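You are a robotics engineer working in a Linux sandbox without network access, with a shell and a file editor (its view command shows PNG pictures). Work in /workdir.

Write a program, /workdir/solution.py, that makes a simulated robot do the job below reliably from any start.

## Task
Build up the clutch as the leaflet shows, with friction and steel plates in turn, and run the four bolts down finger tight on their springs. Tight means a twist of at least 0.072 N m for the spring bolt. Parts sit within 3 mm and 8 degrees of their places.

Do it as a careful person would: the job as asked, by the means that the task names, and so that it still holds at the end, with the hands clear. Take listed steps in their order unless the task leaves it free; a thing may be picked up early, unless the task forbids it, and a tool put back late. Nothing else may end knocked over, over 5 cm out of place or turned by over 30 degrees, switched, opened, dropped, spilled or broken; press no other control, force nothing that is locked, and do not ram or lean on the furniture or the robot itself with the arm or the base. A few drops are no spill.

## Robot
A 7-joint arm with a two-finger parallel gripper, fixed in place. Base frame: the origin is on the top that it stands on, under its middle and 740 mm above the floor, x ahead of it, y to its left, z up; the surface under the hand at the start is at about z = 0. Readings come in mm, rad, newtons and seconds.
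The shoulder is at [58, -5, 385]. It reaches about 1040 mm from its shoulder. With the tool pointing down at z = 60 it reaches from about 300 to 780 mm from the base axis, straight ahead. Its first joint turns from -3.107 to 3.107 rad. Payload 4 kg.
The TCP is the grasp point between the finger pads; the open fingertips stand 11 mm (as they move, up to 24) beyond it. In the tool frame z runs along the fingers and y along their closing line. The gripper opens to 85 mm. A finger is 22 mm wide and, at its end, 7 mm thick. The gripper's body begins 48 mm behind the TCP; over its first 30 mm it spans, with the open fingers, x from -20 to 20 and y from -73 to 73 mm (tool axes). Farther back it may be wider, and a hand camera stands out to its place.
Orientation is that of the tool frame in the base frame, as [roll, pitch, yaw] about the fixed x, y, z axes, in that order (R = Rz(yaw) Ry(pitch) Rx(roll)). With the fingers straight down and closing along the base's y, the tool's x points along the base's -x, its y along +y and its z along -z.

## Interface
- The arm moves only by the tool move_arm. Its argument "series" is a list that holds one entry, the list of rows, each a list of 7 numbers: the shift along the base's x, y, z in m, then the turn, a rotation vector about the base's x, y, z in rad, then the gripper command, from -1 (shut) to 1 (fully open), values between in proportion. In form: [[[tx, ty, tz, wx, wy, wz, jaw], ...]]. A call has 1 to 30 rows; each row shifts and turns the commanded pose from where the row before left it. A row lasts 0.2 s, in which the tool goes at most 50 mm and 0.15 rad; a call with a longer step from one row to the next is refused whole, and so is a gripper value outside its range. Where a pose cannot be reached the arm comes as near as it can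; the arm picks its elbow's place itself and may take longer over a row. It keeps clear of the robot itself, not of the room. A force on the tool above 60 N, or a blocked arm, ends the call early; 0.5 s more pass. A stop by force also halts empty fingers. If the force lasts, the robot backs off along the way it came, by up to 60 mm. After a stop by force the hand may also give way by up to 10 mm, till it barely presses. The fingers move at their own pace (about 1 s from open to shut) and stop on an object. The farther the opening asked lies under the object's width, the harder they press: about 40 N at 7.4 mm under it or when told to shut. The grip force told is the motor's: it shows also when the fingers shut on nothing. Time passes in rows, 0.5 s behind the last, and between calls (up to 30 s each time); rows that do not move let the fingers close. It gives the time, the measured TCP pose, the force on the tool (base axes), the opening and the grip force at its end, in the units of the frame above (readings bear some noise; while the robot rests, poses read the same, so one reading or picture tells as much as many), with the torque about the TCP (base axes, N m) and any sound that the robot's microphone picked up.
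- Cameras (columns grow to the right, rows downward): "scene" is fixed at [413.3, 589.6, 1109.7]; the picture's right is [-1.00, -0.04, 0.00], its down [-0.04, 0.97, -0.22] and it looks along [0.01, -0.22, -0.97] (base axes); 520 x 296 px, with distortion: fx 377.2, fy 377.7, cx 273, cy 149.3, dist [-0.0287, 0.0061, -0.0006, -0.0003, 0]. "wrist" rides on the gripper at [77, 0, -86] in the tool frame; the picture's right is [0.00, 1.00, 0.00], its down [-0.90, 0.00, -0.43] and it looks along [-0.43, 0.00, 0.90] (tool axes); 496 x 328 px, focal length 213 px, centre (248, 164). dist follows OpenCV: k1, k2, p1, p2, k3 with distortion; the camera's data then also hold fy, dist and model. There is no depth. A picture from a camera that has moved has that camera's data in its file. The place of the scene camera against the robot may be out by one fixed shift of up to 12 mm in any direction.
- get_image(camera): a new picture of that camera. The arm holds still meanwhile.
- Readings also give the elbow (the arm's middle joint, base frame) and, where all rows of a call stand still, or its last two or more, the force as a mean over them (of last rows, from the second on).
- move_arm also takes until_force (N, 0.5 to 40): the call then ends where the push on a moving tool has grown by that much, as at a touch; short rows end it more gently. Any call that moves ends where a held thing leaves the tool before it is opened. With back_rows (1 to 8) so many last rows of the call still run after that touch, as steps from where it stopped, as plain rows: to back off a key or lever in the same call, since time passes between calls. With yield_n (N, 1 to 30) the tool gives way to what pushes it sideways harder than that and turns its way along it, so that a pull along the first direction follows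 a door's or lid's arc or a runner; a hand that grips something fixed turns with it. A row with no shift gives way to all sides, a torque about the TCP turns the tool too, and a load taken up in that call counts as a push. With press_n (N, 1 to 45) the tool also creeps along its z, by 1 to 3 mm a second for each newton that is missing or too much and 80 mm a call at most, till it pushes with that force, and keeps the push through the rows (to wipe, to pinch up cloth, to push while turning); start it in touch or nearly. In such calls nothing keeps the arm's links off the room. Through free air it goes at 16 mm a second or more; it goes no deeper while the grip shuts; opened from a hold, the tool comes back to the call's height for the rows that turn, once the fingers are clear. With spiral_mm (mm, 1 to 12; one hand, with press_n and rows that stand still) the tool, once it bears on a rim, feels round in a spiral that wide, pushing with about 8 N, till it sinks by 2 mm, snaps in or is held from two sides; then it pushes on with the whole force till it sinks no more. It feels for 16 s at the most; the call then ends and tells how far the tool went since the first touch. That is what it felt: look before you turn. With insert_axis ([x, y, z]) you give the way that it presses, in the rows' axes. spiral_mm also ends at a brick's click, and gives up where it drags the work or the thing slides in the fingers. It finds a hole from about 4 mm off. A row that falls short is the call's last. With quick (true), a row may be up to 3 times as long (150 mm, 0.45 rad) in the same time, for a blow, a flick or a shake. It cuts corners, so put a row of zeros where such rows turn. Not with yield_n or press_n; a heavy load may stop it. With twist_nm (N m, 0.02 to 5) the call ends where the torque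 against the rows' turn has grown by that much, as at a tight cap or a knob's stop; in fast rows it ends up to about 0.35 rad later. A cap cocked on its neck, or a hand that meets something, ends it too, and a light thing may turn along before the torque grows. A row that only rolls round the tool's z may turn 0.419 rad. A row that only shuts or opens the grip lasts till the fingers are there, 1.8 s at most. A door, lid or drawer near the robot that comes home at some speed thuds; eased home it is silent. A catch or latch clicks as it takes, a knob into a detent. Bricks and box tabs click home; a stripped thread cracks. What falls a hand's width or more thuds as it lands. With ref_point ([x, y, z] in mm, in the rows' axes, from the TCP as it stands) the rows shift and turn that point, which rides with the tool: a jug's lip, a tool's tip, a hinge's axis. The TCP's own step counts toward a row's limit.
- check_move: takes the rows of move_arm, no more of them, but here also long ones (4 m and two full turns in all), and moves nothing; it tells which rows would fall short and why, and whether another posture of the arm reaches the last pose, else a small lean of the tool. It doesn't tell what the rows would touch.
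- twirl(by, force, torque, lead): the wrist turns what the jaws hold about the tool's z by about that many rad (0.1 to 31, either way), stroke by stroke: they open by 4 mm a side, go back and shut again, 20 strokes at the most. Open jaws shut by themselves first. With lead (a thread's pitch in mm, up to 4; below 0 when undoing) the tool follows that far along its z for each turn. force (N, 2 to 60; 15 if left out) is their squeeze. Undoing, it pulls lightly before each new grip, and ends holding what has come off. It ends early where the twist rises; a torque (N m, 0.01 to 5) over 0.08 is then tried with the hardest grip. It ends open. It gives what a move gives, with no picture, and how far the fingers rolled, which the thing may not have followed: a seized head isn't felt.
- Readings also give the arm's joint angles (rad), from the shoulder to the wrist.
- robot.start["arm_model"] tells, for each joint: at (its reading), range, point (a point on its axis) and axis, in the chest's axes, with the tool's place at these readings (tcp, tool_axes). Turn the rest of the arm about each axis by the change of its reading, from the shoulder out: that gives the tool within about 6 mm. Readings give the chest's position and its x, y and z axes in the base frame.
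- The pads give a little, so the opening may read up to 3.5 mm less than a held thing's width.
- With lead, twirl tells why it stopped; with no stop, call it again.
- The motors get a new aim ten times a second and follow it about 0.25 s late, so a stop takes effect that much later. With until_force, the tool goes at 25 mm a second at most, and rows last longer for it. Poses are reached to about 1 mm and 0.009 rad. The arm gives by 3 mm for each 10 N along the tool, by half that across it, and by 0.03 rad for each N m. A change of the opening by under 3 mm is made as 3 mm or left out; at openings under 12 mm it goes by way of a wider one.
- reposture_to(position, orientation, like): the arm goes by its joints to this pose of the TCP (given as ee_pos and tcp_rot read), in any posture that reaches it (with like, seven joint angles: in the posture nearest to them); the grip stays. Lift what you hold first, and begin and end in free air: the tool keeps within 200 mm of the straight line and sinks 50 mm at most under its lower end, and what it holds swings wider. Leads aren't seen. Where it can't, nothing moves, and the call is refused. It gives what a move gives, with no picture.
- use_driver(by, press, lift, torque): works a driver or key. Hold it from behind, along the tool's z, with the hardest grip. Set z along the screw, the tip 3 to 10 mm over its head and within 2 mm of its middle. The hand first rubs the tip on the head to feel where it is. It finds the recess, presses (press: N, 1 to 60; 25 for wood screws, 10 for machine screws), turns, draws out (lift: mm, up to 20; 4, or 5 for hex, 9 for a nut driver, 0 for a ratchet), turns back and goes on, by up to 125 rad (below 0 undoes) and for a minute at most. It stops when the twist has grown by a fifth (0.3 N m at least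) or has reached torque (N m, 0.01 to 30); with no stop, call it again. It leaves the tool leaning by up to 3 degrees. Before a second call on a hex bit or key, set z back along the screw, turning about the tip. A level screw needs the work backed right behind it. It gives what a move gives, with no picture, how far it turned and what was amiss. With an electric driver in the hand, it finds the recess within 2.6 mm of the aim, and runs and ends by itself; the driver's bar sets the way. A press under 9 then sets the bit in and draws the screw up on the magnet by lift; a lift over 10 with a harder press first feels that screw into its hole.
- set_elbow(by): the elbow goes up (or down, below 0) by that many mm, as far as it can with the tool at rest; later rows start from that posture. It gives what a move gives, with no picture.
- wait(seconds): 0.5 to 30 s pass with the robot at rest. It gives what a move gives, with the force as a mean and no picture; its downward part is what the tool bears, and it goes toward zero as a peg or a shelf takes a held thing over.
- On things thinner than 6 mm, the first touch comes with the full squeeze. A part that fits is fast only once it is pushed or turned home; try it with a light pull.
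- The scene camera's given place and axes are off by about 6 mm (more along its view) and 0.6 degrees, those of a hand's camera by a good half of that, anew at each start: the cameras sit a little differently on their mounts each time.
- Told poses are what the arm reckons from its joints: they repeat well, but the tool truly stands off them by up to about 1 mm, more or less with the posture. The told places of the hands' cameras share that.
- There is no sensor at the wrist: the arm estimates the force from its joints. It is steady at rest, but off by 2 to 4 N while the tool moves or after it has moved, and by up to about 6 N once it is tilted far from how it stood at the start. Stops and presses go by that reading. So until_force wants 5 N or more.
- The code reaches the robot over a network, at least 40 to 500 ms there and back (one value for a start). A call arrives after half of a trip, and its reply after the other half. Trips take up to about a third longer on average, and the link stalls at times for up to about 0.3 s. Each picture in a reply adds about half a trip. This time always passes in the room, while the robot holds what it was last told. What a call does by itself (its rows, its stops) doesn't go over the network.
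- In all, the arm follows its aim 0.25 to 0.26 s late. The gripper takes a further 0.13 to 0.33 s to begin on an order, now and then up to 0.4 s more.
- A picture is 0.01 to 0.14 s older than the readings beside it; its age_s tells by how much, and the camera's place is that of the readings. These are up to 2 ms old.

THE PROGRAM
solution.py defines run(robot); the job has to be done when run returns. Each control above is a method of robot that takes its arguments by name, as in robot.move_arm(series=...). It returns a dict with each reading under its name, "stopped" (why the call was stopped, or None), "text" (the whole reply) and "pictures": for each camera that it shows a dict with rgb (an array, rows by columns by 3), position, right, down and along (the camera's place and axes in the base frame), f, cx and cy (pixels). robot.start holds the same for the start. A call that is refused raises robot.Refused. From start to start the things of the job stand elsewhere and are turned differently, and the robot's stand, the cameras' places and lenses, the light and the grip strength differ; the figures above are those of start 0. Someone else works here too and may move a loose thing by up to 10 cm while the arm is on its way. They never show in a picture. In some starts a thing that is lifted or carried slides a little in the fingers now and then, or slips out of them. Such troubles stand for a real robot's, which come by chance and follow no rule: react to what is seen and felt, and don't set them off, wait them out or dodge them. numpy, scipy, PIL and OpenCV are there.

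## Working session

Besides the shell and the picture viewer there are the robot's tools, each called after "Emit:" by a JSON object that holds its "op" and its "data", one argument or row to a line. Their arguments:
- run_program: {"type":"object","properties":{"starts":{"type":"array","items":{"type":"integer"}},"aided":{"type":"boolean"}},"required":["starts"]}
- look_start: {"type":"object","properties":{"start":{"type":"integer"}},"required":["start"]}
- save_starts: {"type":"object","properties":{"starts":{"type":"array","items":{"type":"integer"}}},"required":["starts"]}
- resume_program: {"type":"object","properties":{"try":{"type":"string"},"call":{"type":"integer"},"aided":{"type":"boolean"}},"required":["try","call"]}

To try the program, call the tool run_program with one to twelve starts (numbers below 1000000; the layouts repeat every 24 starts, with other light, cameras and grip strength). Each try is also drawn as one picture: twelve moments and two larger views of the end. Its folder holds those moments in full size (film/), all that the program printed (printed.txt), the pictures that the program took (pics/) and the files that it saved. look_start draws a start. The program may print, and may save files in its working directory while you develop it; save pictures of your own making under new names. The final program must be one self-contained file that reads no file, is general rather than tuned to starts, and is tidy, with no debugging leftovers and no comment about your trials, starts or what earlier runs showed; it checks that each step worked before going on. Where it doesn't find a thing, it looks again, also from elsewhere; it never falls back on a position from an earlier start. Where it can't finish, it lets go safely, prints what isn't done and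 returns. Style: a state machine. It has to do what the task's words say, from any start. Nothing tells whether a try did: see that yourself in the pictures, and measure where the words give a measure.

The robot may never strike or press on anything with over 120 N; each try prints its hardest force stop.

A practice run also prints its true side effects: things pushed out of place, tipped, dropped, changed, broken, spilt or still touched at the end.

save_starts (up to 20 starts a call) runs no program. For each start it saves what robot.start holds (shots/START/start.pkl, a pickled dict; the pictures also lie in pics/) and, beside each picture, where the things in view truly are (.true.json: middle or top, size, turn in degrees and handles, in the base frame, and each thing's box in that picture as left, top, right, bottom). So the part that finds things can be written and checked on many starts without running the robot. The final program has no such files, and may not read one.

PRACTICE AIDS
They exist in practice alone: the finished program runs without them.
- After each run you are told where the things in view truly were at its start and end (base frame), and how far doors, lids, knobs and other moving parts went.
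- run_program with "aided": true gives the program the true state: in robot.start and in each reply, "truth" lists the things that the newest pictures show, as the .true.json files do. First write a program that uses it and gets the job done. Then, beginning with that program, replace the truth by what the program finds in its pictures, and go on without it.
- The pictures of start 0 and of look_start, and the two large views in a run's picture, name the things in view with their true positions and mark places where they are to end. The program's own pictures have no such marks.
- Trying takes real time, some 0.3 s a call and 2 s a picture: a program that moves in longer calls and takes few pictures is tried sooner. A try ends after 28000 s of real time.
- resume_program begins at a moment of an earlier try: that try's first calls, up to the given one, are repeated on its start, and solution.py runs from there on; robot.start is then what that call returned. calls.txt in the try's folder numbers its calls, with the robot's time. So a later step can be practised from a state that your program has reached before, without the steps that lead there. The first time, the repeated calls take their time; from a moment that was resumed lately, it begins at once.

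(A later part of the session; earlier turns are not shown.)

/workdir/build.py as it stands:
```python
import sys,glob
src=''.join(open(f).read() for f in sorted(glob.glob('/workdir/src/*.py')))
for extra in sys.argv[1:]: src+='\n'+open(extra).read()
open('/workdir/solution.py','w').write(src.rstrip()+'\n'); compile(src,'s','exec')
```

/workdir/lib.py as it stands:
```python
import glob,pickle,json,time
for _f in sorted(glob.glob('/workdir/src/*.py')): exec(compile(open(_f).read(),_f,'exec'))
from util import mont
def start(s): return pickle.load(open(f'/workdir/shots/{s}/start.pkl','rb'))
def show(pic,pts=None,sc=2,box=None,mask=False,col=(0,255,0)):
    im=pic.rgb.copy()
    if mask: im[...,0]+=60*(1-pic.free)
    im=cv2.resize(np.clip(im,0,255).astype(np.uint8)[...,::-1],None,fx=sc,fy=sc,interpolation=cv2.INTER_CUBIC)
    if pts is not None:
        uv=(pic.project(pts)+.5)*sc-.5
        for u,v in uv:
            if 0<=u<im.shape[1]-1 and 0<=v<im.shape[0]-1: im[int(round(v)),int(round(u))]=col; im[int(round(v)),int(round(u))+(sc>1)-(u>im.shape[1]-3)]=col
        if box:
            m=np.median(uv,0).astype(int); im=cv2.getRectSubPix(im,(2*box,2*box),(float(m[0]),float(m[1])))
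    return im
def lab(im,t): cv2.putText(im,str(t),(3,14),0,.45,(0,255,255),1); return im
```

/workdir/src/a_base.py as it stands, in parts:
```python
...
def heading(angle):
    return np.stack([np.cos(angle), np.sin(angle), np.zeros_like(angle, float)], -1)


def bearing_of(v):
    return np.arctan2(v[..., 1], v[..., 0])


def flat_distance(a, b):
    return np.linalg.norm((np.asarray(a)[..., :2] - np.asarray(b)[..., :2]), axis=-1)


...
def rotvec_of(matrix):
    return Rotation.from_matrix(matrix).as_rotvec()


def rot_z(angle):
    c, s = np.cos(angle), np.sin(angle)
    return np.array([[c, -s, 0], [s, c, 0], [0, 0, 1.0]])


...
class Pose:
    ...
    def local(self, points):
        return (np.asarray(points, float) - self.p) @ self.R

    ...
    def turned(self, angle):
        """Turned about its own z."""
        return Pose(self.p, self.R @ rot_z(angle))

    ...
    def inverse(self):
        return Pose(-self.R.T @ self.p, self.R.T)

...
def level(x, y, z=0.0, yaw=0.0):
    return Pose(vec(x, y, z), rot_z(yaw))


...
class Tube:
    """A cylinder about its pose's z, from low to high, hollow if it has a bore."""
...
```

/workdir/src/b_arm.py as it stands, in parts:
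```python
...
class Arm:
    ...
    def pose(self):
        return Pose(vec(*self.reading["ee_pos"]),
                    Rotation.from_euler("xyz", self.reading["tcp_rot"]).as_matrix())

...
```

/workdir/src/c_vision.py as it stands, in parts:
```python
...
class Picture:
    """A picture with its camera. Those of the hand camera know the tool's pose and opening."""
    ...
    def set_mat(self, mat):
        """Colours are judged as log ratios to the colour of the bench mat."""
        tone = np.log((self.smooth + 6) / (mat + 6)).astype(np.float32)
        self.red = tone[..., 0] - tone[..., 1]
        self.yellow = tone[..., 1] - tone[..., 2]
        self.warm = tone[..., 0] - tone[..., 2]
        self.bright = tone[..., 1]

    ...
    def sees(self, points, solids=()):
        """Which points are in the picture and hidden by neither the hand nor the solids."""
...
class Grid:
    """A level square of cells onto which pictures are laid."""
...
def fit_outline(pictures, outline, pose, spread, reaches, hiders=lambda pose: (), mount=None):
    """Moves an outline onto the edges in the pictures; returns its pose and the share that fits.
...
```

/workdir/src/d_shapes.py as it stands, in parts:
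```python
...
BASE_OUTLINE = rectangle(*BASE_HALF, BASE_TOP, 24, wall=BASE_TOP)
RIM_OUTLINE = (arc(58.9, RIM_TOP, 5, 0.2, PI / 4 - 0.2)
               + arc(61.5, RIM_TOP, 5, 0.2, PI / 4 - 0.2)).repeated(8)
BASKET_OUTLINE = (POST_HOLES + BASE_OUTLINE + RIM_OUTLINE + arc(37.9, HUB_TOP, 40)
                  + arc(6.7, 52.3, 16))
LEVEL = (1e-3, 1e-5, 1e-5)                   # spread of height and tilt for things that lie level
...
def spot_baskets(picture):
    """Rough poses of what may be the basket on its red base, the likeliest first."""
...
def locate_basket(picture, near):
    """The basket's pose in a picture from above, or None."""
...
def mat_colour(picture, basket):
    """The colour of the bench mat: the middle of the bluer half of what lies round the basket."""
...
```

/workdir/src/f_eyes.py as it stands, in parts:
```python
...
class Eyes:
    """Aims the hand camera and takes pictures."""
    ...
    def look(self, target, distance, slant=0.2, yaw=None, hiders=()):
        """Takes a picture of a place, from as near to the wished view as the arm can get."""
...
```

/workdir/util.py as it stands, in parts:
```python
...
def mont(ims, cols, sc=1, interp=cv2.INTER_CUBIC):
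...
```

View /workdir/start0/pics/000_scene.png

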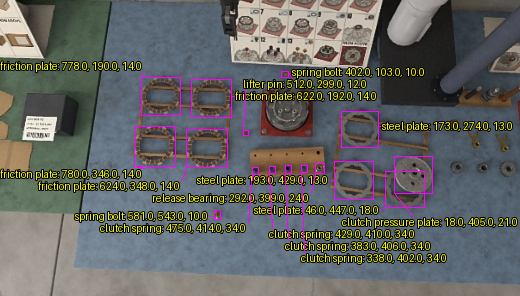

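View /workdir/start0/pics/000_wrist.png

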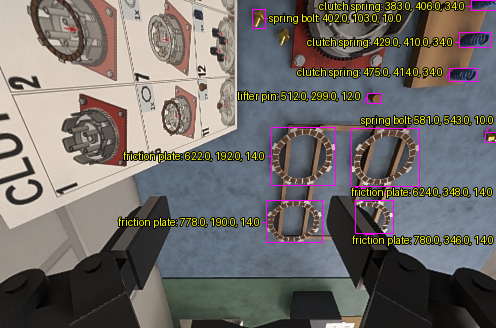

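```bash
cd /workdir && cat util.py geo.py && ls runs v shots/0 shots/0/pics && python -c "
import json
d=json.load(open([f for f in __import__('glob').glob('shots/0/pics/*scene*.true.json')][0]))
print(type(d)); 
for t in (d if isinstance(d,list) else d.values()): print(t)
"
```

```text
import cv2, numpy as np, pickle, json
def mont(ims, cols, sc=1, interp=cv2.INTER_CUBIC):
    ims=[cv2.resize(i,None,fx=sc,fy=sc,interpolation=interp) if sc!=1 else i for i in ims]
    h=max(i.shape[0] for i in ims); w=max(i.shape[1] for i in ims)
    rows=(len(ims)+cols-1)//cols
    o=np.zeros((rows*h,cols*w,3),np.uint8)
    for k,i in enumerate(ims):
        if i.ndim==2: i=cv2.cvtColor(i,cv2.COLOR_GRAY2BGR)
        o[k//cols*h:k//cols*h+i.shape[0],k%cols*w:k%cols*w+i.shape[1]]=i
    return o
def ray(cam,u,v):
    x=(u-cam['cx'])/cam['f']; y=(v-cam['cy'])/cam.get('fy',cam['f'])
    if 'dist' in cam:
        p=cv2.undistortPoints(np.array([[[x,y]]],float),np.eye(3),np.array(cam['dist'],float))[0,0]; x,y=p
    return np.array(cam['along'])+x*np.array(cam['right'])+y*np.array(cam['down'])
def onplane(cam,u,v,z):
    r=ray(cam,u,v); p=np.array(cam['position']); return p+r*(z-p[2])/r[2]
def proj(cam,P):
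    P=np.asarray(P,float); d=P-np.array(cam['position'])
    z=d@np.array(cam['along']); x=d@np.array(cam['right'])/z; y=d@np.array(cam['down'])/z
    if 'dist' in cam:
        k1,k2,p1,p2,k3=cam['dist']; r2=x*x+y*y; g=1+r2*(k1+r2*(k2+r2*k3))
        x,y=x*g+2*p1*x*y+p2*(r2+2*x*x), y*g+p1*(r2+2*y*y)+2*p2*x*y
    return np.stack([cam['cx']+cam['f']*x,cam['cy']+cam.get('fy',cam['f'])*y],-1)
def ortho(cam,c,z,half,res,img=None):
    n=int(2*half/res); g=(np.arange(n)-(n-1)/2)*res
    X,Y=np.meshgrid(c[0]+g,c[1]-g)
    uv=proj(cam,np.stack([X,Y,np.full_like(X,z)],-1)).astype(np.float32)
    return cv2.remap(cam['rgb'] if img is None else img,uv[...,0],uv[...,1],cv2.INTER_CUBIC)
from util import *
import glob
from scipy.spatial.transform import Rotation as Rot
from scipy.optimize import least_squares
from scipy.ndimage import map_coordinates, gaussian_filter
def loadrun(d,kind='wrist'):
    out=[]
    for f in sorted(glob.glob(d+f'/pics/*_{kind}.png')):
        c=json.load(open(f[:-4]+'.json')); c={k:(np.array(v) if isinstance(v,list) else v) for k,v in c.items()}
        c['rgb']=cv2.imread(f)[...,::-1].copy(); c['file']=f; out.append(c)
    return out
def corr(c,h):
    M=np.stack([c['right'],c['down'],c['along']],1)
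    U,_,Vt=np.linalg.svd(M); M=U@Vt
    M2=M@Rot.from_rotvec(h[3:6]).as_matrix()
    d=dict(c); d.update(position=c['position']+M@h[:3],right=M2[:,0],down=M2[:,1],along=M2[:,2])
    if len(h)>6: d['f']=c['f']*(1+h[6])
    return d
def circ(c,r,z,a0=0,a1=2*np.pi,n=24):
    a=a0+(a1-a0)*(np.arange(n)+.5)/n
    return np.stack([c[0]+r*np.cos(a),c[1]+r*np.sin(a),np.full(n,z)],1),np.stack([-np.sin(a),np.cos(a),0*a],1)
def seg(a,b,n=6):
    a=np.array(a,float);b=np.array(b,float);t=(np.arange(n)+.5)/n
    return a+t[:,None]*(b-a),np.tile((b-a)/np.linalg.norm(b-a),(n,1))
def cat(L): return np.concatenate([l[0] for l in L]),np.concatenate([l[1] for l in L])
def search(c,P,T,rng):
    if 'sm' not in c: c['sm']=gaussian_filter(c['rgb'].astype(float),(.5,.5,0))
    uv=proj(c,P); t=proj(c,P+T*.1)-uv; t/=np.linalg.norm(t,axis=1)[:,None]+1e-9; n=np.stack([-t[:,1],t[:,0]],1)
    s=np.arange(-rng-.5,rng+.51,.25); q=uv[:,None]+s[None,:,None]*n[:,None]
    pr=np.stack([map_coordinates(c['sm'][...,k],[q[...,1],q[...,0]],order=1,mode='nearest') for k in range(3)],-1)
    g=np.linalg.norm(pr[:,4:]-pr[:,:-4],axis=-1); s=s[2:-2]
    g2=g*np.exp(-.5*(s/rng)**2); i=g2.argmax(1)
    ok=(i>0)&(i<len(s)-1)&(g[np.arange(len(i)),i]>12)&(uv[:,0]>3)&(uv[:,0]<492)&(uv[:,1]>3)&(uv[:,1]<324)
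    w=np.maximum(g-.6*g[np.arange(len(i)),i][:,None],0)*(abs(s[None]-s[i][:,None])<=1)
    off=(w*s).sum(1)/(w.sum(1)+1e-9)
    return uv+off[:,None]*n,n,ok
def fit(cams,model,p,free,h,freeh=False,rngs=(4,3,2,1.5,1.5),pix=0.5):
    p=dict(p); h=np.array(h,float)
    for rng in rngs:
        P,T=model(p); obs=[]
        for c in cams:
            d=corr(c,h); obs.append(search(d,P,T,rng)); c['sm']=d['sm']
        def un(x):
            q=dict(p); q.update(zip(free,x)); return q,(x[len(free):] if freeh else h)
        def res(x):
            q,hh=un(x); P,_=model(q)
            return np.concatenate([(((proj(corr(c,hh),P)-o[0])*o[1]).sum(1))[o[2]] for c,o in zip(cams,obs)])
        x0=np.r_[[p[k] for k in free],h if freeh else []]
        r=least_squares(res,x0,loss='cauchy',f_scale=pix,x_scale='jac',max_nfev=15); p,h=un(r.x)
    print('med res',np.median(abs(r.fun)).round(3),len(r.fun),{k:round(float(p[k]),3) for k in free},np.round(h,4))
    return p,h
def draw(c,P,sc=3,box=None):
    im=cv2.resize(c['rgb'][...,::-1],None,fx=sc,fy=sc,interpolation=cv2.INTER_CUBIC)
    uv=(proj(c,P)+.5)*sc-.5
    for u,v in uv:
        if abs(u)<1e4 and abs(v)<1e4: cv2.circle(im,(int(round(u)),int(round(v))),1,(0,255,0),-1)
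    if box is None:
        m=((uv.max(0)+uv.min(0))/2).astype(int); r=int((uv.max(0)-uv.min(0)).max()/2)+15
    else: m=((uv.max(0)+uv.min(0))/2).astype(int); r=box
    return im[max(0,m[1]-r):m[1]+r,max(0,m[0]-r):m[0]+r]
runs:
002_start1
004_start0
005_start0
006_start0
007_start0
008_start2

shots/0:
pics
start.pkl

shots/0/pics:
000_scene.json
000_scene.png
000_scene.true.json
000_wrist.json
000_wrist.png
000_wrist.true.json

v:
a.png
b.png
c.png
<class 'dict'>
0.0
[{'name': 'friction plate', 'centre': [780.0, 346.0, 14.0], 'size': [124.0, 124.0, 3.0], 'yaw': -158.0, 'tilt': 0, 'foot_top_z': [12.0, 15.0], 'box': [134, 126, 175, 166]}, {'name': 'steel plate', 'centre': [193.0, 429.0, 13.0], 'size': [111.0, 111.0, 2.0], 'yaw': -176.0, 'tilt': 0, 'foot_top_z': [12.0, 14.0], 'box': [334, 161, 373, 199]}, {'name': 'friction plate', 'centre': [624.0, 348.0, 14.0], 'size': [124.0, 124.0, 3.0], 'yaw': -158.0, 'tilt': 0, 'foot_top_z': [12.0, 15.0], 'box': [186, 129, 227, 167]}, {'name': 'steel plate', 'centre': [46.0, 447.0, 18.0], 'size': [111.0, 111.0, 2.0], 'yaw': -155.0, 'tilt': 9, 'foot_top_z': [5.0, 31.0], 'box': [385, 171, 424, 207]}, {'name': 'friction plate', 'centre': [778.0, 190.0, 14.0], 'size': [124.0, 124.0, 3.0], 'yaw': -158.0, 'tilt': 0, 'foot_top_z': [12.0, 15.0], 'box': [141, 77, 180, 115]}, {'name': 'steel plate', 'centre': [173.0, 274.0, 13.0], 'size': [111.0, 111.0, 2.0], 'yaw': -132.0, 'tilt': 0, 'foot_top_z': [12.0, 14.0], 'box': [341, 111, 378, 147]}, {'name': 'friction plate', 'centre': [622.0, 192.0, 14.0], 'size': [124.0, 124.0, 3.0], 'yaw': -158.0, 'tilt': 0, 'foot_top_z': [12.0, 15.0], 'box': [191, 79, 231, 117]}, {'name': 'clutch pressure plate', 'centre': [18.0, 405.0, 21.0], 'size': [110.0, 110.0, 18.0], 'yaw': 125.0, 'tilt': 9, 'foot_top_z': [-1.0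, 42.0], 'box': [394, 156, 432, 193]}, {'name': 'release bearing', 'centre': [292.0, 399.0, 24.0], 'size': [26.0, 26.0, 8.0], 'yaw': -175.0, 'tilt': 0, 'foot_top_z': [20.0, 28.0], 'box': [315, 163, 324, 173]}, {'name': 'lifter pin', 'centre': [512.0, 299.0, 12.0], 'size': [15.0, 15.0, 23.0], 'yaw': -117.0, 'tilt': 0, 'foot_top_z': [0.0, 23.0], 'box': [243, 130, 248, 135]}, {'name': 'clutch spring', 'centre': [475.0, 414.0, 34.0], 'size': [17.0, 17.0, 27.0], 'yaw': -175.0, 'tilt': 0, 'foot_top_z': [20.0, 47.0], 'box': [252, 167, 258, 174]}, {'name': 'clutch spring', 'centre': [429.0, 410.0, 34.0], 'size': [17.0, 17.0, 27.0], 'yaw': -175.0, 'tilt': 0, 'foot_top_z': [20.0, 47.0], 'box': [269, 166, 275, 173]}, {'name': 'clutch spring', 'centre': [383.0, 406.0, 34.0], 'size': [17.0, 17.0, 27.0], 'yaw': -175.0, 'tilt': 0, 'foot_top_z': [20.0, 47.0], 'box': [285, 165, 291, 173]}, {'name': 'clutch spring', 'centre': [338.0, 402.0, 34.0], 'size': [17.0, 17.0, 27.0], 'yaw': -175.0, 'tilt': 0, 'foot_top_z': [20.0, 47.0], 'box': [301, 165, 307, 172]}, {'name': 'spring bolt', 'centre': [581.0, 543.0, 10.0], 'size': [19.0, 19.0, 23.0], 'yaw': -14.0, 'tilt': 112, 'foot_top_z': [-6.0, 26.0], 'box': [214, 210, 220, 219]}, {'name': 'spring bolt', 'centre': [402.0, 103.0, 10.0], 'size': [19.0, 19.0, 23.0], 'yaw': -148.0, 'tilt': 112, 'foot_top_z': [-6.0, 26.0], 'box': [281, 71, 288, 77]}]
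```

```bash
cd /workdir && cat > t7.py <<'E'
from lib import *
ims=[]
for s in range(24):
    st=start(s); p=Picture(st['pictures']['scene'])
    g=Grid((250,0),800,4.0,7)
    im=p.at(p.rgb,g.points).astype(np.uint8)[...,::-1]
    im=np.ascontiguousarray(im[::-1])
    c=lambda x,y:(int((x-250+800)/4),int((800-y)/4))
    cv2.circle(im,c(60,0),3,(0,0,255),-1); cv2.circle(im,c(*st['ee_pos'][:2]),3,(0,255,0),-1)
    ims.append(lab(im,s))
cv2.imwrite('v/a.png',mont(ims[:12],4)); cv2.imwrite('v/b.png',mont(ims[12:],4))
E
python t7.py
```

```text
(no output)
```

View /workdir/v/a.png

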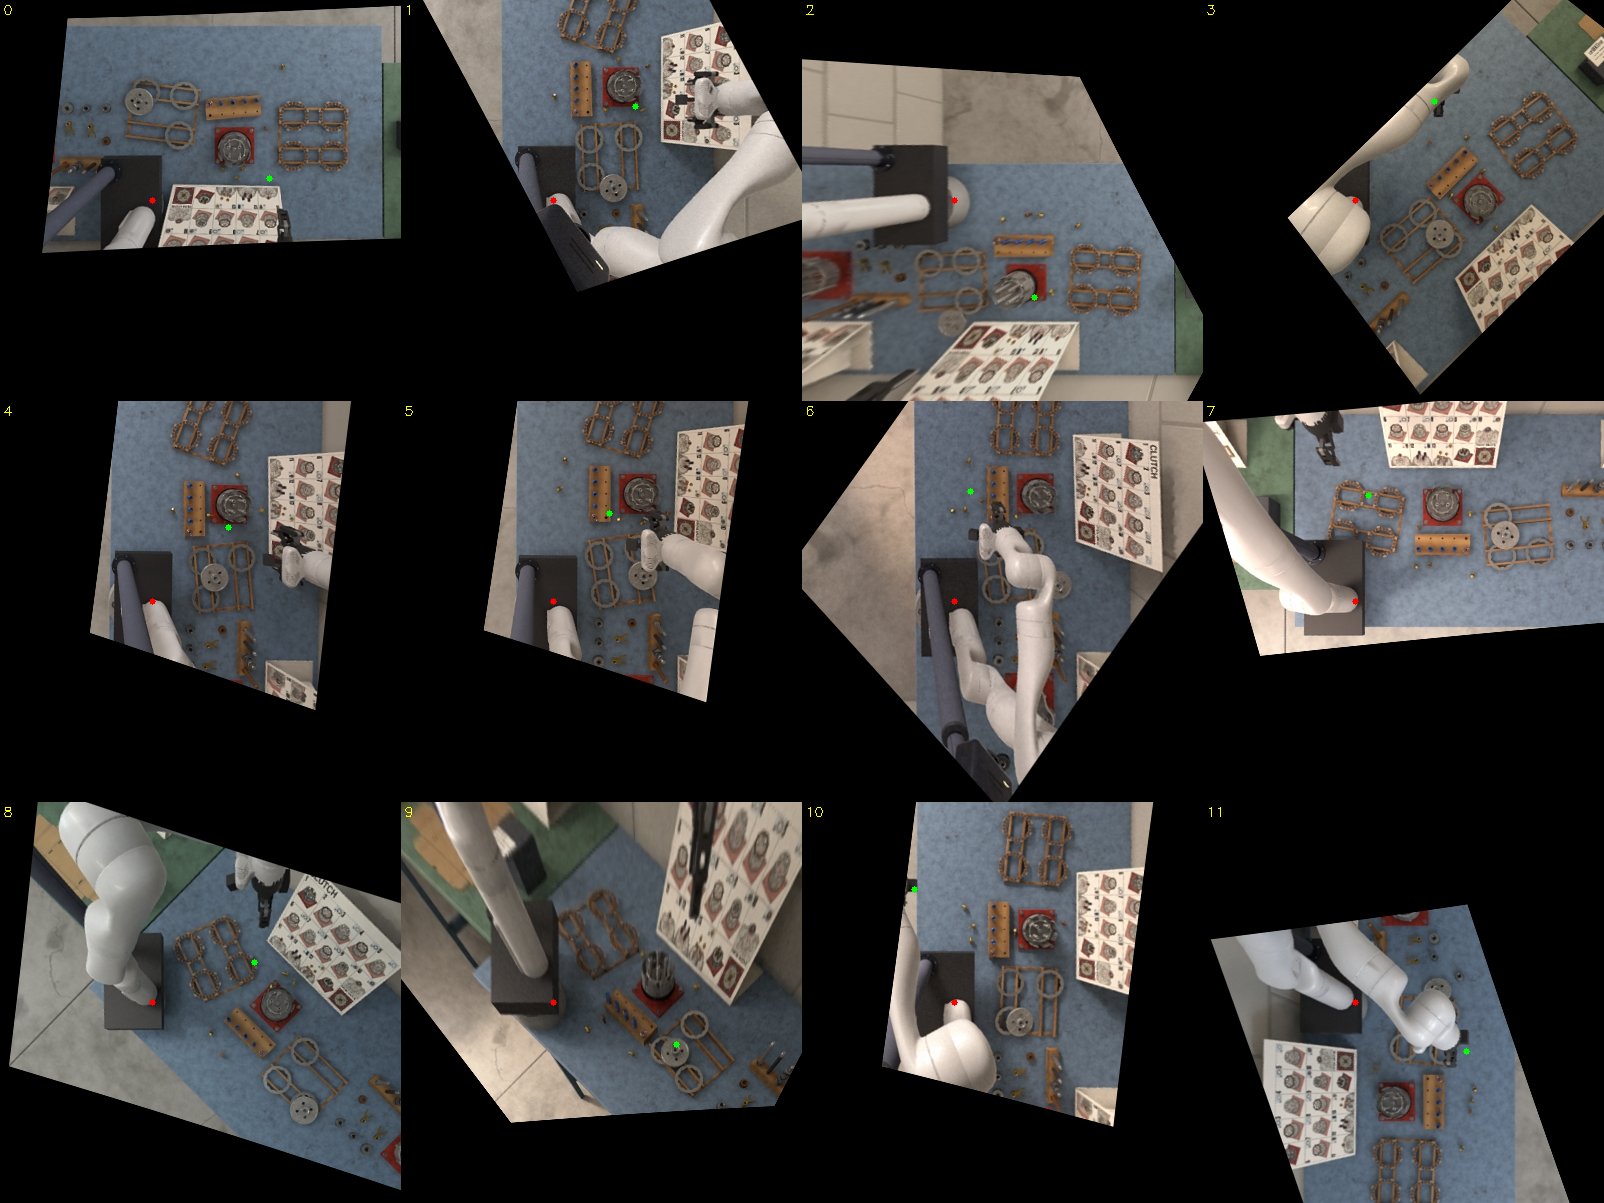

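View /workdir/v/b.png

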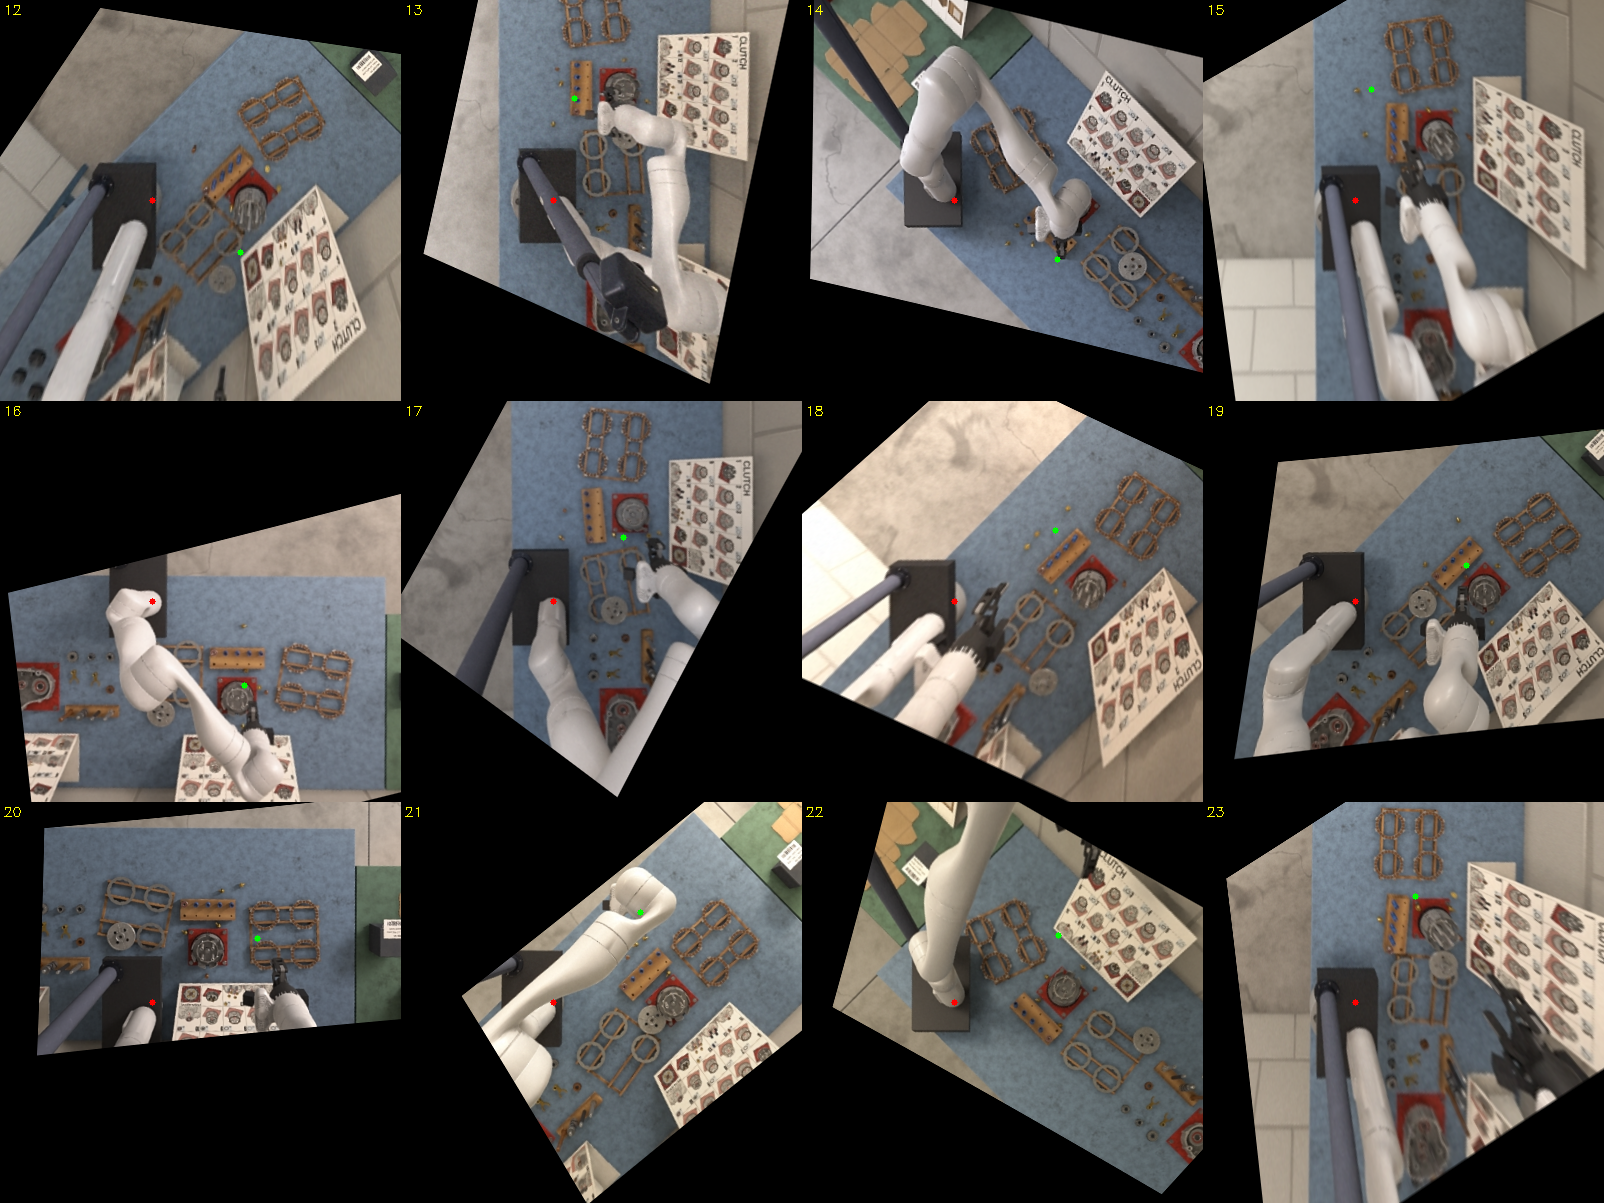

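```bash
cd /workdir && cat > t7.py <<'E'
from lib import *
for s in range(24):
    st=start(s); d=st['pictures']['wrist']; p=Picture(d)
    T=Pose(vec(*st['ee_pos']),Rotation.from_euler('xyz',st['tcp_rot']).as_matrix())
    c=T.inverse@p.told
    print(s,c.p.round(1),rotvec_of(CAMERA_ON_TOOL.R.T@c.R).round(3),d['f'],d.get('fy'),d['cx'],d['cy'],d.get('dist'),d['rgb'].shape,np.round(st['ee_pos']),st['tcp_rot'])
print(st.keys(), d.keys())
E
python t7.py
```

```text
0 [ 77.1   0.3 -86.6] [ 0.002 -0.002  0.001] 213.1 None 248.0 164.0 None (328, 496, 3) [528.  88. 301.] [3.141, 0.002, 3.142]
1 [ 77.1   0.2 -86.6] [ 0.002  0.001 -0.   ] 213.1 None 248.0 164.0 None (328, 496, 3) [386. 374. 366.] [-3.141, 0.0, 3.141]
2 [ 76.6   0.7 -86.7] [ 0.003 -0.    -0.001] 213.1 None 248.0 164.0 None (328, 496, 3) [ 379. -390.  307.] [-3.142, 0.002, -3.14]
3 [ 76.   -0.2 -86.6] [ 0.004 -0.     0.002] 213.1 None 248.0 164.0 None (328, 496, 3) [376. 393. 300.] [-3.141, 0.002, -3.141]
4 [ 76.5   0.5 -87.1] [ 0.004  0.    -0.002] 213.1 None 248.0 164.0 None (328, 496, 3) [365. 295. 314.] [3.14, 0.002, -3.14]
5 [ 75.4  -0.7 -84.1] [ 0.003  0.003 -0.   ] 213.1 None 248.0 164.0 None (328, 496, 3) [285. 349. 314.] [-3.139, 0.0, -3.141]
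6 [ 77.3  -0.2 -86.6] [0.003 0.001 0.002] 213.1 None 248.0 164.0 None (328, 496, 3) [124. 437. 319.] [3.14, -0.004, 3.138]
7 [ 76.4   0.4 -86.7] [0.002 0.002 0.001] 213.1 None 248.0 164.0 None (328, 496, 3) [112. 422. 322.] [-3.141, 0.0, -3.14]
8 [ 76.8  -0.4 -86.8] [ 0.002 -0.    -0.   ] 213.1 None 248.0 164.0 None (328, 496, 3) [468. 159. 338.] [3.14, 0.001, 3.138]
9 [ 76.8  -0.6 -86.4] [ 0.002  0.    -0.002] 213.1 None 248.0 164.0 None (328, 496, 3) [ 552. -170.  312.] [-3.141, 0.0, -3.142]
10 [ 76.7   0.6 -87.1] [0.001 0.002 0.003] 213.1 None 248.0 164.0 None (328, 496, 3) [-99. 449. 310.] [-3.141, 0.0, -3.141]
11 [ 77.3  -0.5 -86.7] [ 0.001  0.    -0.002] 213.1 None 248.0 164.0 None (328, 496, 3) [ 506. -198.  305.] [3.142, 0.0, 3.141]
12 [ 77.    0.7 -86.6] [ 0.003 -0.     0.002] 213.1 None 248.0 164.0 None (328, 496, 3) [ 413. -211.  274.] [3.141, 0.0, 3.142]
13 [ 77.6  -0.2 -86.5] [ 0.001 -0.001 -0.001] 213.1 None 248.0 164.0 None (328, 496, 3) [144. 406. 304.] [3.141, 0.0, -3.142]
14 [ 77.4  -0.2 -86.7] [0.002 0.001 0.   ] 213.1 None 248.0 164.0 None (328, 496, 3) [ 474. -238.  339.] [3.142, 0.0, -3.142]
15 [ 76.9  -0.5 -86.8] [ 0.002  0.    -0.001] 213.1 None 248.0 164.0 None (328, 496, 3) [124. 442. 298.] [3.141, 0.0, -3.14]
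16 [ 77.3   0.2 -86.5] [0.003 0.    0.001] 213.1 None 248.0 164.0 None (328, 496, 3) [ 427. -336.  381.] [-3.14, 0.0, -3.141]
17 [ 76.2   0.  -86.9] [ 0.003 -0.     0.001] 213.1 None 248.0 164.0 None (328, 496, 3) [340. 253. 328.] [3.142, 0.001, -3.141]
18 [ 77.1  -0.4 -86.9] [ 0.002  0.001 -0.001] 213.1 None 248.0 164.0 None (328, 496, 3) [464. 283. 354.] [3.14, 0.0, 3.14]
19 [ 77.3  -0.1 -86.5] [0.002 0.    0.001] 213.1 None 248.0 164.0 None (328, 496, 3) [502. 143. 341.] [3.14, 0.0, 3.14]
20 [ 76.9  -0.7 -86.5] [0.001 0.001 0.002] 213.1 None 248.0 164.0 None (328, 496, 3) [480. 255. 353.] [3.142, 0.0, -3.141]
21 [ 76.4  -0.1 -86.7] [ 0.001 -0.001  0.001] 213.1 None 248.0 164.0 None (328, 496, 3) [408. 359. 326.] [3.141, 0.0, 3.14]
22 [ 76.5  -0.4 -86.7] [ 0.001 -0.    -0.   ] 213.1 None 248.0 164.0 None (328, 496, 3) [474. 266. 378.] [-3.142, 0.0, 3.14]
23 [ 76.3   0.  -86.7] [ 0.002  0.001 -0.002] 213.1 None 248.0 164.0 None (328, 496, 3) [301. 422. 304.] [-3.14, 0.0, 3.141]
dict_keys(['stopped', 'text', 'time', 'ee_pos', 'tcp_rot', 'contact_force', 'moment', 'grip_width', 'grasp_force', 'joint angles', 'elbow', 'chest position', 'chest axes', 'pictures', 'arm_model']) dict_keys(['position', 'right', 'down', 'along', 'f', 'cx', 'cy', 'age_s', 'rgb'])
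```

```bash
cd /workdir && cat >> src/d_shapes.py <<'E'
LEAFLET_HALF, LEAFLET_LONG, LEAFLET_LEAN = 210.0, 305.0, np.radians(30)
LEAFLET_SLOPE = Pose(np.zeros(3), rot(vec(PI / 2 + LEAFLET_LEAN, 0, 0)))


def leaflet_solid(pose, margin=0.0):
    """The leaflet whose foot is along the pose's x and which leans back toward its -y."""
    return Box(pose @ LEAFLET_SLOPE @ level(0, LEAFLET_LONG / 2, 60 - margin),
               (LEAFLET_HALF + margin, LEAFLET_LONG / 2 + margin / 4, 60))


def face_leaflet(pictures, basket):
    """The basket's pose turned so that the leaflet is on its -y side, or None if unclear."""
    x, y = np.meshgrid(np.linspace(-130, 130, 30), np.linspace(15, 130, 15))
    sheet = (level(0, -158) @ LEAFLET_SLOPE)(np.stack([x, y, 0 * x], -1).reshape(-1, 3))
    scores = []
    for quarter in range(4):
        points = basket.turned(quarter * PI / 2)(sheet)
        shares = []
        for picture in pictures:
            seen = points[picture.sees(points)]
            paper = ((picture.at(picture.bright, seen) > 0.35) & (picture.at(picture.warm, seen) > 0.25)
                     & (picture.at(picture.warm, seen) < 0.85))
            shares.append(paper.sum() / max(len(seen), 150))
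        scores.append(np.mean(shares))
    best = int(np.argmax(scores))
    print('leaflet', np.round(scores, 2))
    return basket.turned(best * PI / 2) if scores[best] > 0.15 else None


E
cat > dev1.py <<'E'
import pickle
LOG=[]
_snap=Eyes.snap
def snap(self):
    r=self.arm.robot.get_image(camera="wrist"); data=r["pictures"]["wrist"]
    LOG.append(dict(data={k:v for k,v in data.items() if k!='rgb'},tool=(self.arm.pose.p,self.arm.pose.R),opening=self.arm.opening,mount=(self.mount.p,self.mount.R),mat=self.mat,truth=r.get('truth'),q=self.arm.joints,time=self.arm.reading['time'],tag=TAG[0]))
    return Picture(data, self.mount, self.arm.pose, self.arm.opening, self.mat)
Eyes.snap=snap
TAG=['']
def run(robot):
    try: body(robot)
    except Exception:
        import traceback; print(traceback.format_exc())
    pickle.dump(LOG,open('log.pkl','wb'))
    print('\n'*40+' '*3000)
def body(robot):
    arm=Arm(robot); eyes=Eyes(arm)
    solids=STAND+[Box(level(0,0,0),(2000,2000,0))]
    high=Tube(level(60,0),2000,0,min(265,arm.pose.p[2]-40),200)
    arm.solids=lambda:STAND+[high]
    scene=Picture(robot.start['pictures']['scene'])
    cands=spot_baskets(scene); cands.sort(key=lambda c:c.p[0]<150)
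    basket=None
    for c in cands:
        TAG[0]='top'
        try: pic=eyes.look(c.p,440,0.1)
        except NoWay as e: print(e); continue
        basket=locate_basket(pic,c.p); print('cand',c.p,basket and (basket.p.round(1),np.degrees(basket.yaw)),arm.reading['time'])
        if basket: break
    eyes.mat=mat_colour(pic,basket); pic.set_mat(eyes.mat); scene.set_mat(mat_colour(scene,basket))
    basket=face_leaflet([pic,scene],basket)
    def mk(): return STAND+[leaflet_solid(basket@level(0,-158),60),Box(basket@level(0,0,0),(1200,1200,55)),Tube(basket,75,0,90),Box(basket@level(-900,-100,0),(430,150,190)),Box(basket@level(-900,-400,0),(430,200,280))]
    arm.solids=mk
    pics=[pic]; TAG[0]='cal'
    out=bearing_of(basket.p-SHOULDER)
    for dist,sl,dy in ((300,.45,PI/2),(300,.45,-PI/2),(300,.45,0)):
        try: pics.append(eyes.look(basket.p+50*UP,dist,sl,out+dy,[mk()[4]]))
        except Trouble as e: print(e)
    b,share,m=fit_outline(pics,BASE_OUTLINE+RIM_OUTLINE,basket,(10,10,*LEVEL,.05),(6,5,4,3,2,1.5),basket_hiders,NO_SHIFT)
    print('cal1',b.p.round(2),np.degrees(b.yaw).round(2),share,m.p.round(2),rotvec_of(m.R).round(4),arm.reading['time']); eyes.mount=m; basket=b
    for dist,sl,dy in ((190,.5,PI/2),(190,.5,-PI/2),(190,.5,0),(190,.1,0)):
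        try: pics.append(eyes.look(basket.p+70*UP,dist,sl,out+dy,[mk()[4]]))
        except Trouble as e: print(e)
    b,share,m=fit_outline(pics,BASKET_OUTLINE,basket,(10,10,*LEVEL,.05),(3,2,2,1.5,1.5),basket_hiders,m)
    print('cal2',b.p.round(2),np.degrees(b.yaw).round(2),share,m.p.round(2),rotvec_of(m.R).round(4),arm.reading['time']); eyes.mount=m; basket=b
    LOG[-1]['basket']=(b.p,b.R,m.p,m.R)
    TAG[0]='survey'
    for a in (0,45,90,135,180):
        try: eyes.look(basket(300*heading(np.radians(a))),400,.2,hiders=[mk()[4]])
        except Trouble as e: print(a,e)
    print('surveyed',arm.reading['time'])
    things=[]
    for l in LOG:
        for t in l['truth'] or []:
            if all(t['name']!=u['name'] or flat_distance(t['centre'],u['centre'])>5 for u in things): things.append(t)
    cnt={}
    for t in sorted(things,key=lambda t:bearing_of(basket.local(t['centre'])@rot_z(PI/2))):
        n=t['name']; cnt[n]=cnt.get(n,0)+1
        if cnt[n]>{'spring bolt':4,'steel plate':3}.get(n,1): continue
        TAG[0]=(n,t['centre'])
        try: eyes.look(vec(*t['centre']),230 if 'plate' in n else 190,.3,hiders=[mk()[4],Tube(basket,62,0,67)])
        except Trouble as e: print(n,t['centre'],e)
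    print('done',arm.reading['time'],cnt)
E
python build.py dev1.py
```

```text
(no output)
```

Emit:
{"op": "run_program", "data": {
  "starts": [0,3,13],
  "aided": true
}}

```text
start 0: the program ran to its end; ended at 91 s after 46 calls; force stops 0; side effects: none; picture: runs/009_start0/film.png
truly, at the start (base frame, mm): friction plate middle [780.0, 346.0, 14.0], turned -158.0 degrees; steel plate middle [193.0, 429.0, 13.0], turned -176.0 degrees; friction plate middle [624.0, 348.0, 14.0], turned -158.0 degrees; steel plate middle [46.0, 447.0, 18.0], turned -155.0 degrees; friction plate middle [778.0, 190.0, 14.0], turned -158.0 degrees; steel plate middle [173.0, 274.0, 13.0], turned -132.0 degrees; friction plate middle [622.0, 192.0, 14.0], turned -158.0 degrees; clutch pressure plate middle [18.0, 405.0, 21.0], turned 125.0 degrees; release bearing middle [292.0, 399.0, 24.0], turned -175.0 degrees; lifter pin middle [512.0, 299.0, 12.0], turned -117.0 degrees; clutch spring middle [475.0, 414.0, 34.0], turned -175.0 degrees; clutch spring middle [429.0, 410.0, 34.0], turned -175.0 degrees; clutch spring middle [383.0, 406.0, 34.0], turned -175.0 degrees; clutch spring middle [338.0, 402.0, 34.0], turned -175.0 degrees; spring bolt middle [581.0, 543.0, 10.0], turned -14.0 degrees; spring bolt middle [402.0, 103.0, 10.0], turned -148.0 degrees
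truly, at the end (base frame, mm): friction plate middle [780.0, 346.0, 14.0], turned -158.0 degrees; steel plate middle [193.0, 429.0, 13.0], turned -176.0 degrees; friction plate middle [624.0, 348.0, 14.0], turned -158.0 degrees; steel plate middle [46.0, 447.0, 18.0], turned -155.0 degrees; friction plate middle [778.0, 190.0, 14.0], turned -158.0 degrees; steel plate middle [173.0, 274.0, 13.0], turned -132.0 degrees; friction plate middle [622.0, 192.0, 14.0], turned -158.0 degrees; clutch pressure plate middle [18.0, 405.0, 21.0], turned 125.0 degrees; release bearing middle [292.0, 399.0, 24.0], turned -175.0 degrees; lifter pin middle [512.0, 299.0, 12.0], turned -117.0 degrees; clutch spring middle [475.0, 414.0, 34.0], turned -175.0 degrees; clutch spring middle [429.0, 410.0, 34.0], turned -175.0 degrees; clutch spring middle [383.0, 406.0, 34.0], turned -175.0 degrees; clutch spring middle [338.0, 402.0, 34.0], turned -175.0 degrees; spring bolt middle [581.0, 543.0, 10.0], turned -14.0 degrees; spring bolt middle [402.0, 103.0, 10.0], turned -148.0 degrees

start 3: the program ran to its end; ended at 94 s after 44 calls; force stops 0; side effects: none; picture: runs/009_start3/film.png
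truly, at the start (base frame, mm): friction plate middle [766.0, 377.0, 14.0], turned -120.0 degrees; steel plate middle [317.0, -40.0, 13.0], turned -129.0 degrees; friction plate middle [641.0, 283.0, 14.0], turned -120.0 degrees; steel plate middle [204.0, -136.0, 13.0], turned -107.0 degrees; friction plate middle [860.0, 253.0, 14.0], turned -120.0 degrees; steel plate middle [418.0, -159.0, 13.0], turned -85.0 degrees; friction plate middle [735.0, 159.0, 14.0], turned -120.0 degrees; clutch pressure plate middle [383.0, -120.0, 23.0], turned -95.0 degrees; release bearing middle [350.0, 71.0, 24.0], turned -135.0 degrees; lifter pin middle [344.0, 239.0, 12.0], turned 134.0 degrees; clutch spring middle [480.0, 201.0, 34.0], turned -135.0 degrees; clutch spring middle [448.0, 169.0, 34.0], turned -135.0 degrees; clutch spring middle [415.0, 136.0, 34.0], turned -135.0 degrees; clutch spring middle [383.0, 104.0, 34.0], turned -135.0 degrees; spring bolt middle [607.0, -94.0, 10.0], turned -39.0 degrees; spring bolt middle [554.0, 127.0, 10.0], turned 157.0 degrees
truly, at the end (base frame, mm): friction plate middle [766.0, 377.0, 14.0], turned -120.0 degrees; steel plate middle [317.0, -40.0, 13.0], turned -129.0 degrees; friction plate middle [641.0, 283.0, 14.0], turned -120.0 degrees; steel plate middle [204.0, -136.0, 13.0], turned -107.0 degrees; friction plate middle [860.0, 253.0, 14.0], turned -120.0 degrees; steel plate middle [418.0, -159.0, 13.0], turned -85.0 degrees; friction plate middle [735.0, 159.0, 14.0], turned -120.0 degrees; clutch pressure plate middle [383.0, -120.0, 23.0], turned -95.0 degrees; release bearing middle [350.0, 71.0, 24.0], turned -135.0 degrees; lifter pin middle [344.0, 239.0, 12.0], turned 134.0 degrees; clutch spring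 middle [480.0, 201.0, 34.0], turned -135.0 degrees; clutch spring middle [448.0, 169.0, 34.0], turned -135.0 degrees; clutch spring middle [415.0, 136.0, 34.0], turned -135.0 degrees; clutch spring middle [383.0, 104.0, 34.0], turned -135.0 degrees; spring bolt middle [607.0, -94.0, 10.0], turned -39.0 degrees; spring bolt middle [554.0, 127.0, 10.0], turned 157.0 degrees

start 13: the program ran to its end; ended at 13 s after 3 calls; force stops 0; side effects: none; picture: runs/009_start13/film.png
truly, at the start (base frame, mm): friction plate middle [135.0, 820.0, 14.0], turned -61.0 degrees; steel plate middle [220.0, 210.0, 13.0], turned -74.0 degrees; friction plate middle [153.0, 665.0, 14.0], turned -61.0 degrees; steel plate middle [232.0, 62.0, 13.0], turned -52.0 degrees; friction plate middle [290.0, 838.0, 14.0], turned -61.0 degrees; steel plate middle [375.0, 222.0, 13.0], turned -30.0 degrees; friction plate middle [308.0, 683.0, 14.0], turned -61.0 degrees; clutch pressure plate middle [345.0, 253.0, 23.0], turned 81.0 degrees; release bearing middle [147.0, 348.0, 24.0], turned -90.0 degrees; lifter pin middle [73.0, 516.0, 12.0], turned -88.0 degrees; clutch spring middle [147.0, 532.0, 34.0], turned -90.0 degrees; clutch spring middle [147.0, 486.0, 34.0], turned -90.0 degrees; clutch spring middle [147.0, 440.0, 34.0], turned -90.0 degrees; clutch spring middle [147.0, 394.0, 34.0], turned -90.0 degrees; spring bolt middle [346.0, 553.0, 10.0], turned 153.0 degrees; spring bolt middle [90.0, 457.0, 10.0], turned 109.0 degrees
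truly, at the end (base frame, mm): friction plate middle [135.0, 820.0, 14.0], turned -61.0 degrees; steel plate middle [220.0, 210.0, 13.0], turned -74.0 degrees; friction plate middle [153.0, 665.0, 14.0], turned -61.0 degrees; steel plate middle [232.0, 62.0, 13.0], turned -52.0 degrees; friction plate middle [290.0, 838.0, 14.0], turned -61.0 degrees; steel plate middle [375.0, 222.0, 13.0], turned -30.0 degrees; friction plate middle [308.0, 683.0, 14.0], turned -61.0 degrees; clutch pressure plate middle [345.0, 253.0, 23.0], turned 81.0 degrees; release bearing middle [147.0, 348.0, 24.0], turned -90.0 degrees; clutch spring middle [147.0, 532.0, 34.0], turned -90.0 degrees; clutch spring middle [147.0, 486.0, 34.0], turned -90.0 degrees; clutch spring middle [147.0, 440.0, 34.0], turned -90.0 degrees; clutch spring middle [147.0, 394.0, 34.0], turned -90.0 degrees; kick spindle middle [385.0, -215.0, 58.0], turned -90.0 degrees; gearbox leaflet middle [574.0, -400.0, 133.0], turned -90.0 degrees; largest countershaft gear middle [180.0, -615.0, 8.0], turned -90.0 degrees
```

```bash
cd /workdir; ls runs; for d in $(ls -d runs/* | tail -3); do echo $d; grep -v '^\s*$' $d/printed.txt; done
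```

```text
002_start1
004_start0
005_start0
006_start0
007_start0
008_start2
009_start0
009_start13
009_start3
runs/009_start0
cand [384. 220.   0.] (array([383.8, 233.3,   0. ]), np.float64(-0.02488201457045097)) 3.1
leaflet [0.59 0.   0.   0.01]
cal1 [383.6  233.85   0.  ] 0.1 0.49665551839464883 [-4.92 -0.66  2.35] [ 0.0008  0.0112 -0.0023] 26.4
cal2 [383.78 233.72  -0.  ] -0.02 0.46497120921305185 [-5.11 -1.58  3.09] [-0.0013  0.0114  0.0018] 52.1
surveyed 65.1
spring bolt [402.0, 103.0, 10.0] no view of a place
done 91.3 {'spring bolt': 2, 'friction plate': 4, 'lifter pin': 1, 'clutch spring': 4, 'release bearing': 1, 'steel plate': 3, 'clutch pressure plate': 1}
runs/009_start13
cand [ 272. -436.    0.] (array([ 269.2, -465.8,    0. ]), np.float64(89.72558333288639)) 12.3
Traceback (most recent call last):
  File "solution.py", line 856, in run
    try: body(robot)
         ~~~~^^^^^^^
  File "solution.py", line 876, in body
    basket=face_leaflet([pic,scene],basket)
  File "solution.py", line 777, in face_leaflet
    paper = ((picture.at(picture.bright, seen) > 0.35) & (picture.at(picture.warm, seen) > 0.25)
              ~~~~~~~~~~^^^^^^^^^^^^^^^^^^^^^^
  File "solution.py", line 514, in at
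    return sample(image, self.project(points))
  File "solution.py", line 454, in sample
    values = cv2.remap(image, flat, None, cv2.INTER_LINEAR)
cv2.error: OpenCV(4.12.0) /io/opencv/modules/imgproc/src/imgwarp.cpp:1703: error: (-215:Assertion failed) !_map1.empty() in function 'remap'
runs/009_start3
cand [552.   4.   0.] (array([537.,  15.,   0.]), np.float64(45.25577303141075)) 3.5
leaflet [0.57 0.   0.   0.  ]
cal1 [538.04  13.63  -0.  ] 45.3 0.7796327212020033 [-0.1   3.05  0.89] [ 0.0032  0.0014 -0.0016] 26.2
cal2 [538.    14.03  -0.  ] 45.28 0.8195851423058369 [0.43 1.44 1.23] [-0.0009  0.     -0.0013] 51.5
surveyed 68.7
spring bolt [607.0, -94.0, 10.0] no view of a place
done 94.0 {'friction plate': 4, 'spring bolt': 2, 'clutch spring': 4, 'lifter pin': 1, 'release bearing': 1, 'steel plate': 3, 'clutch pressure plate': 1}
```

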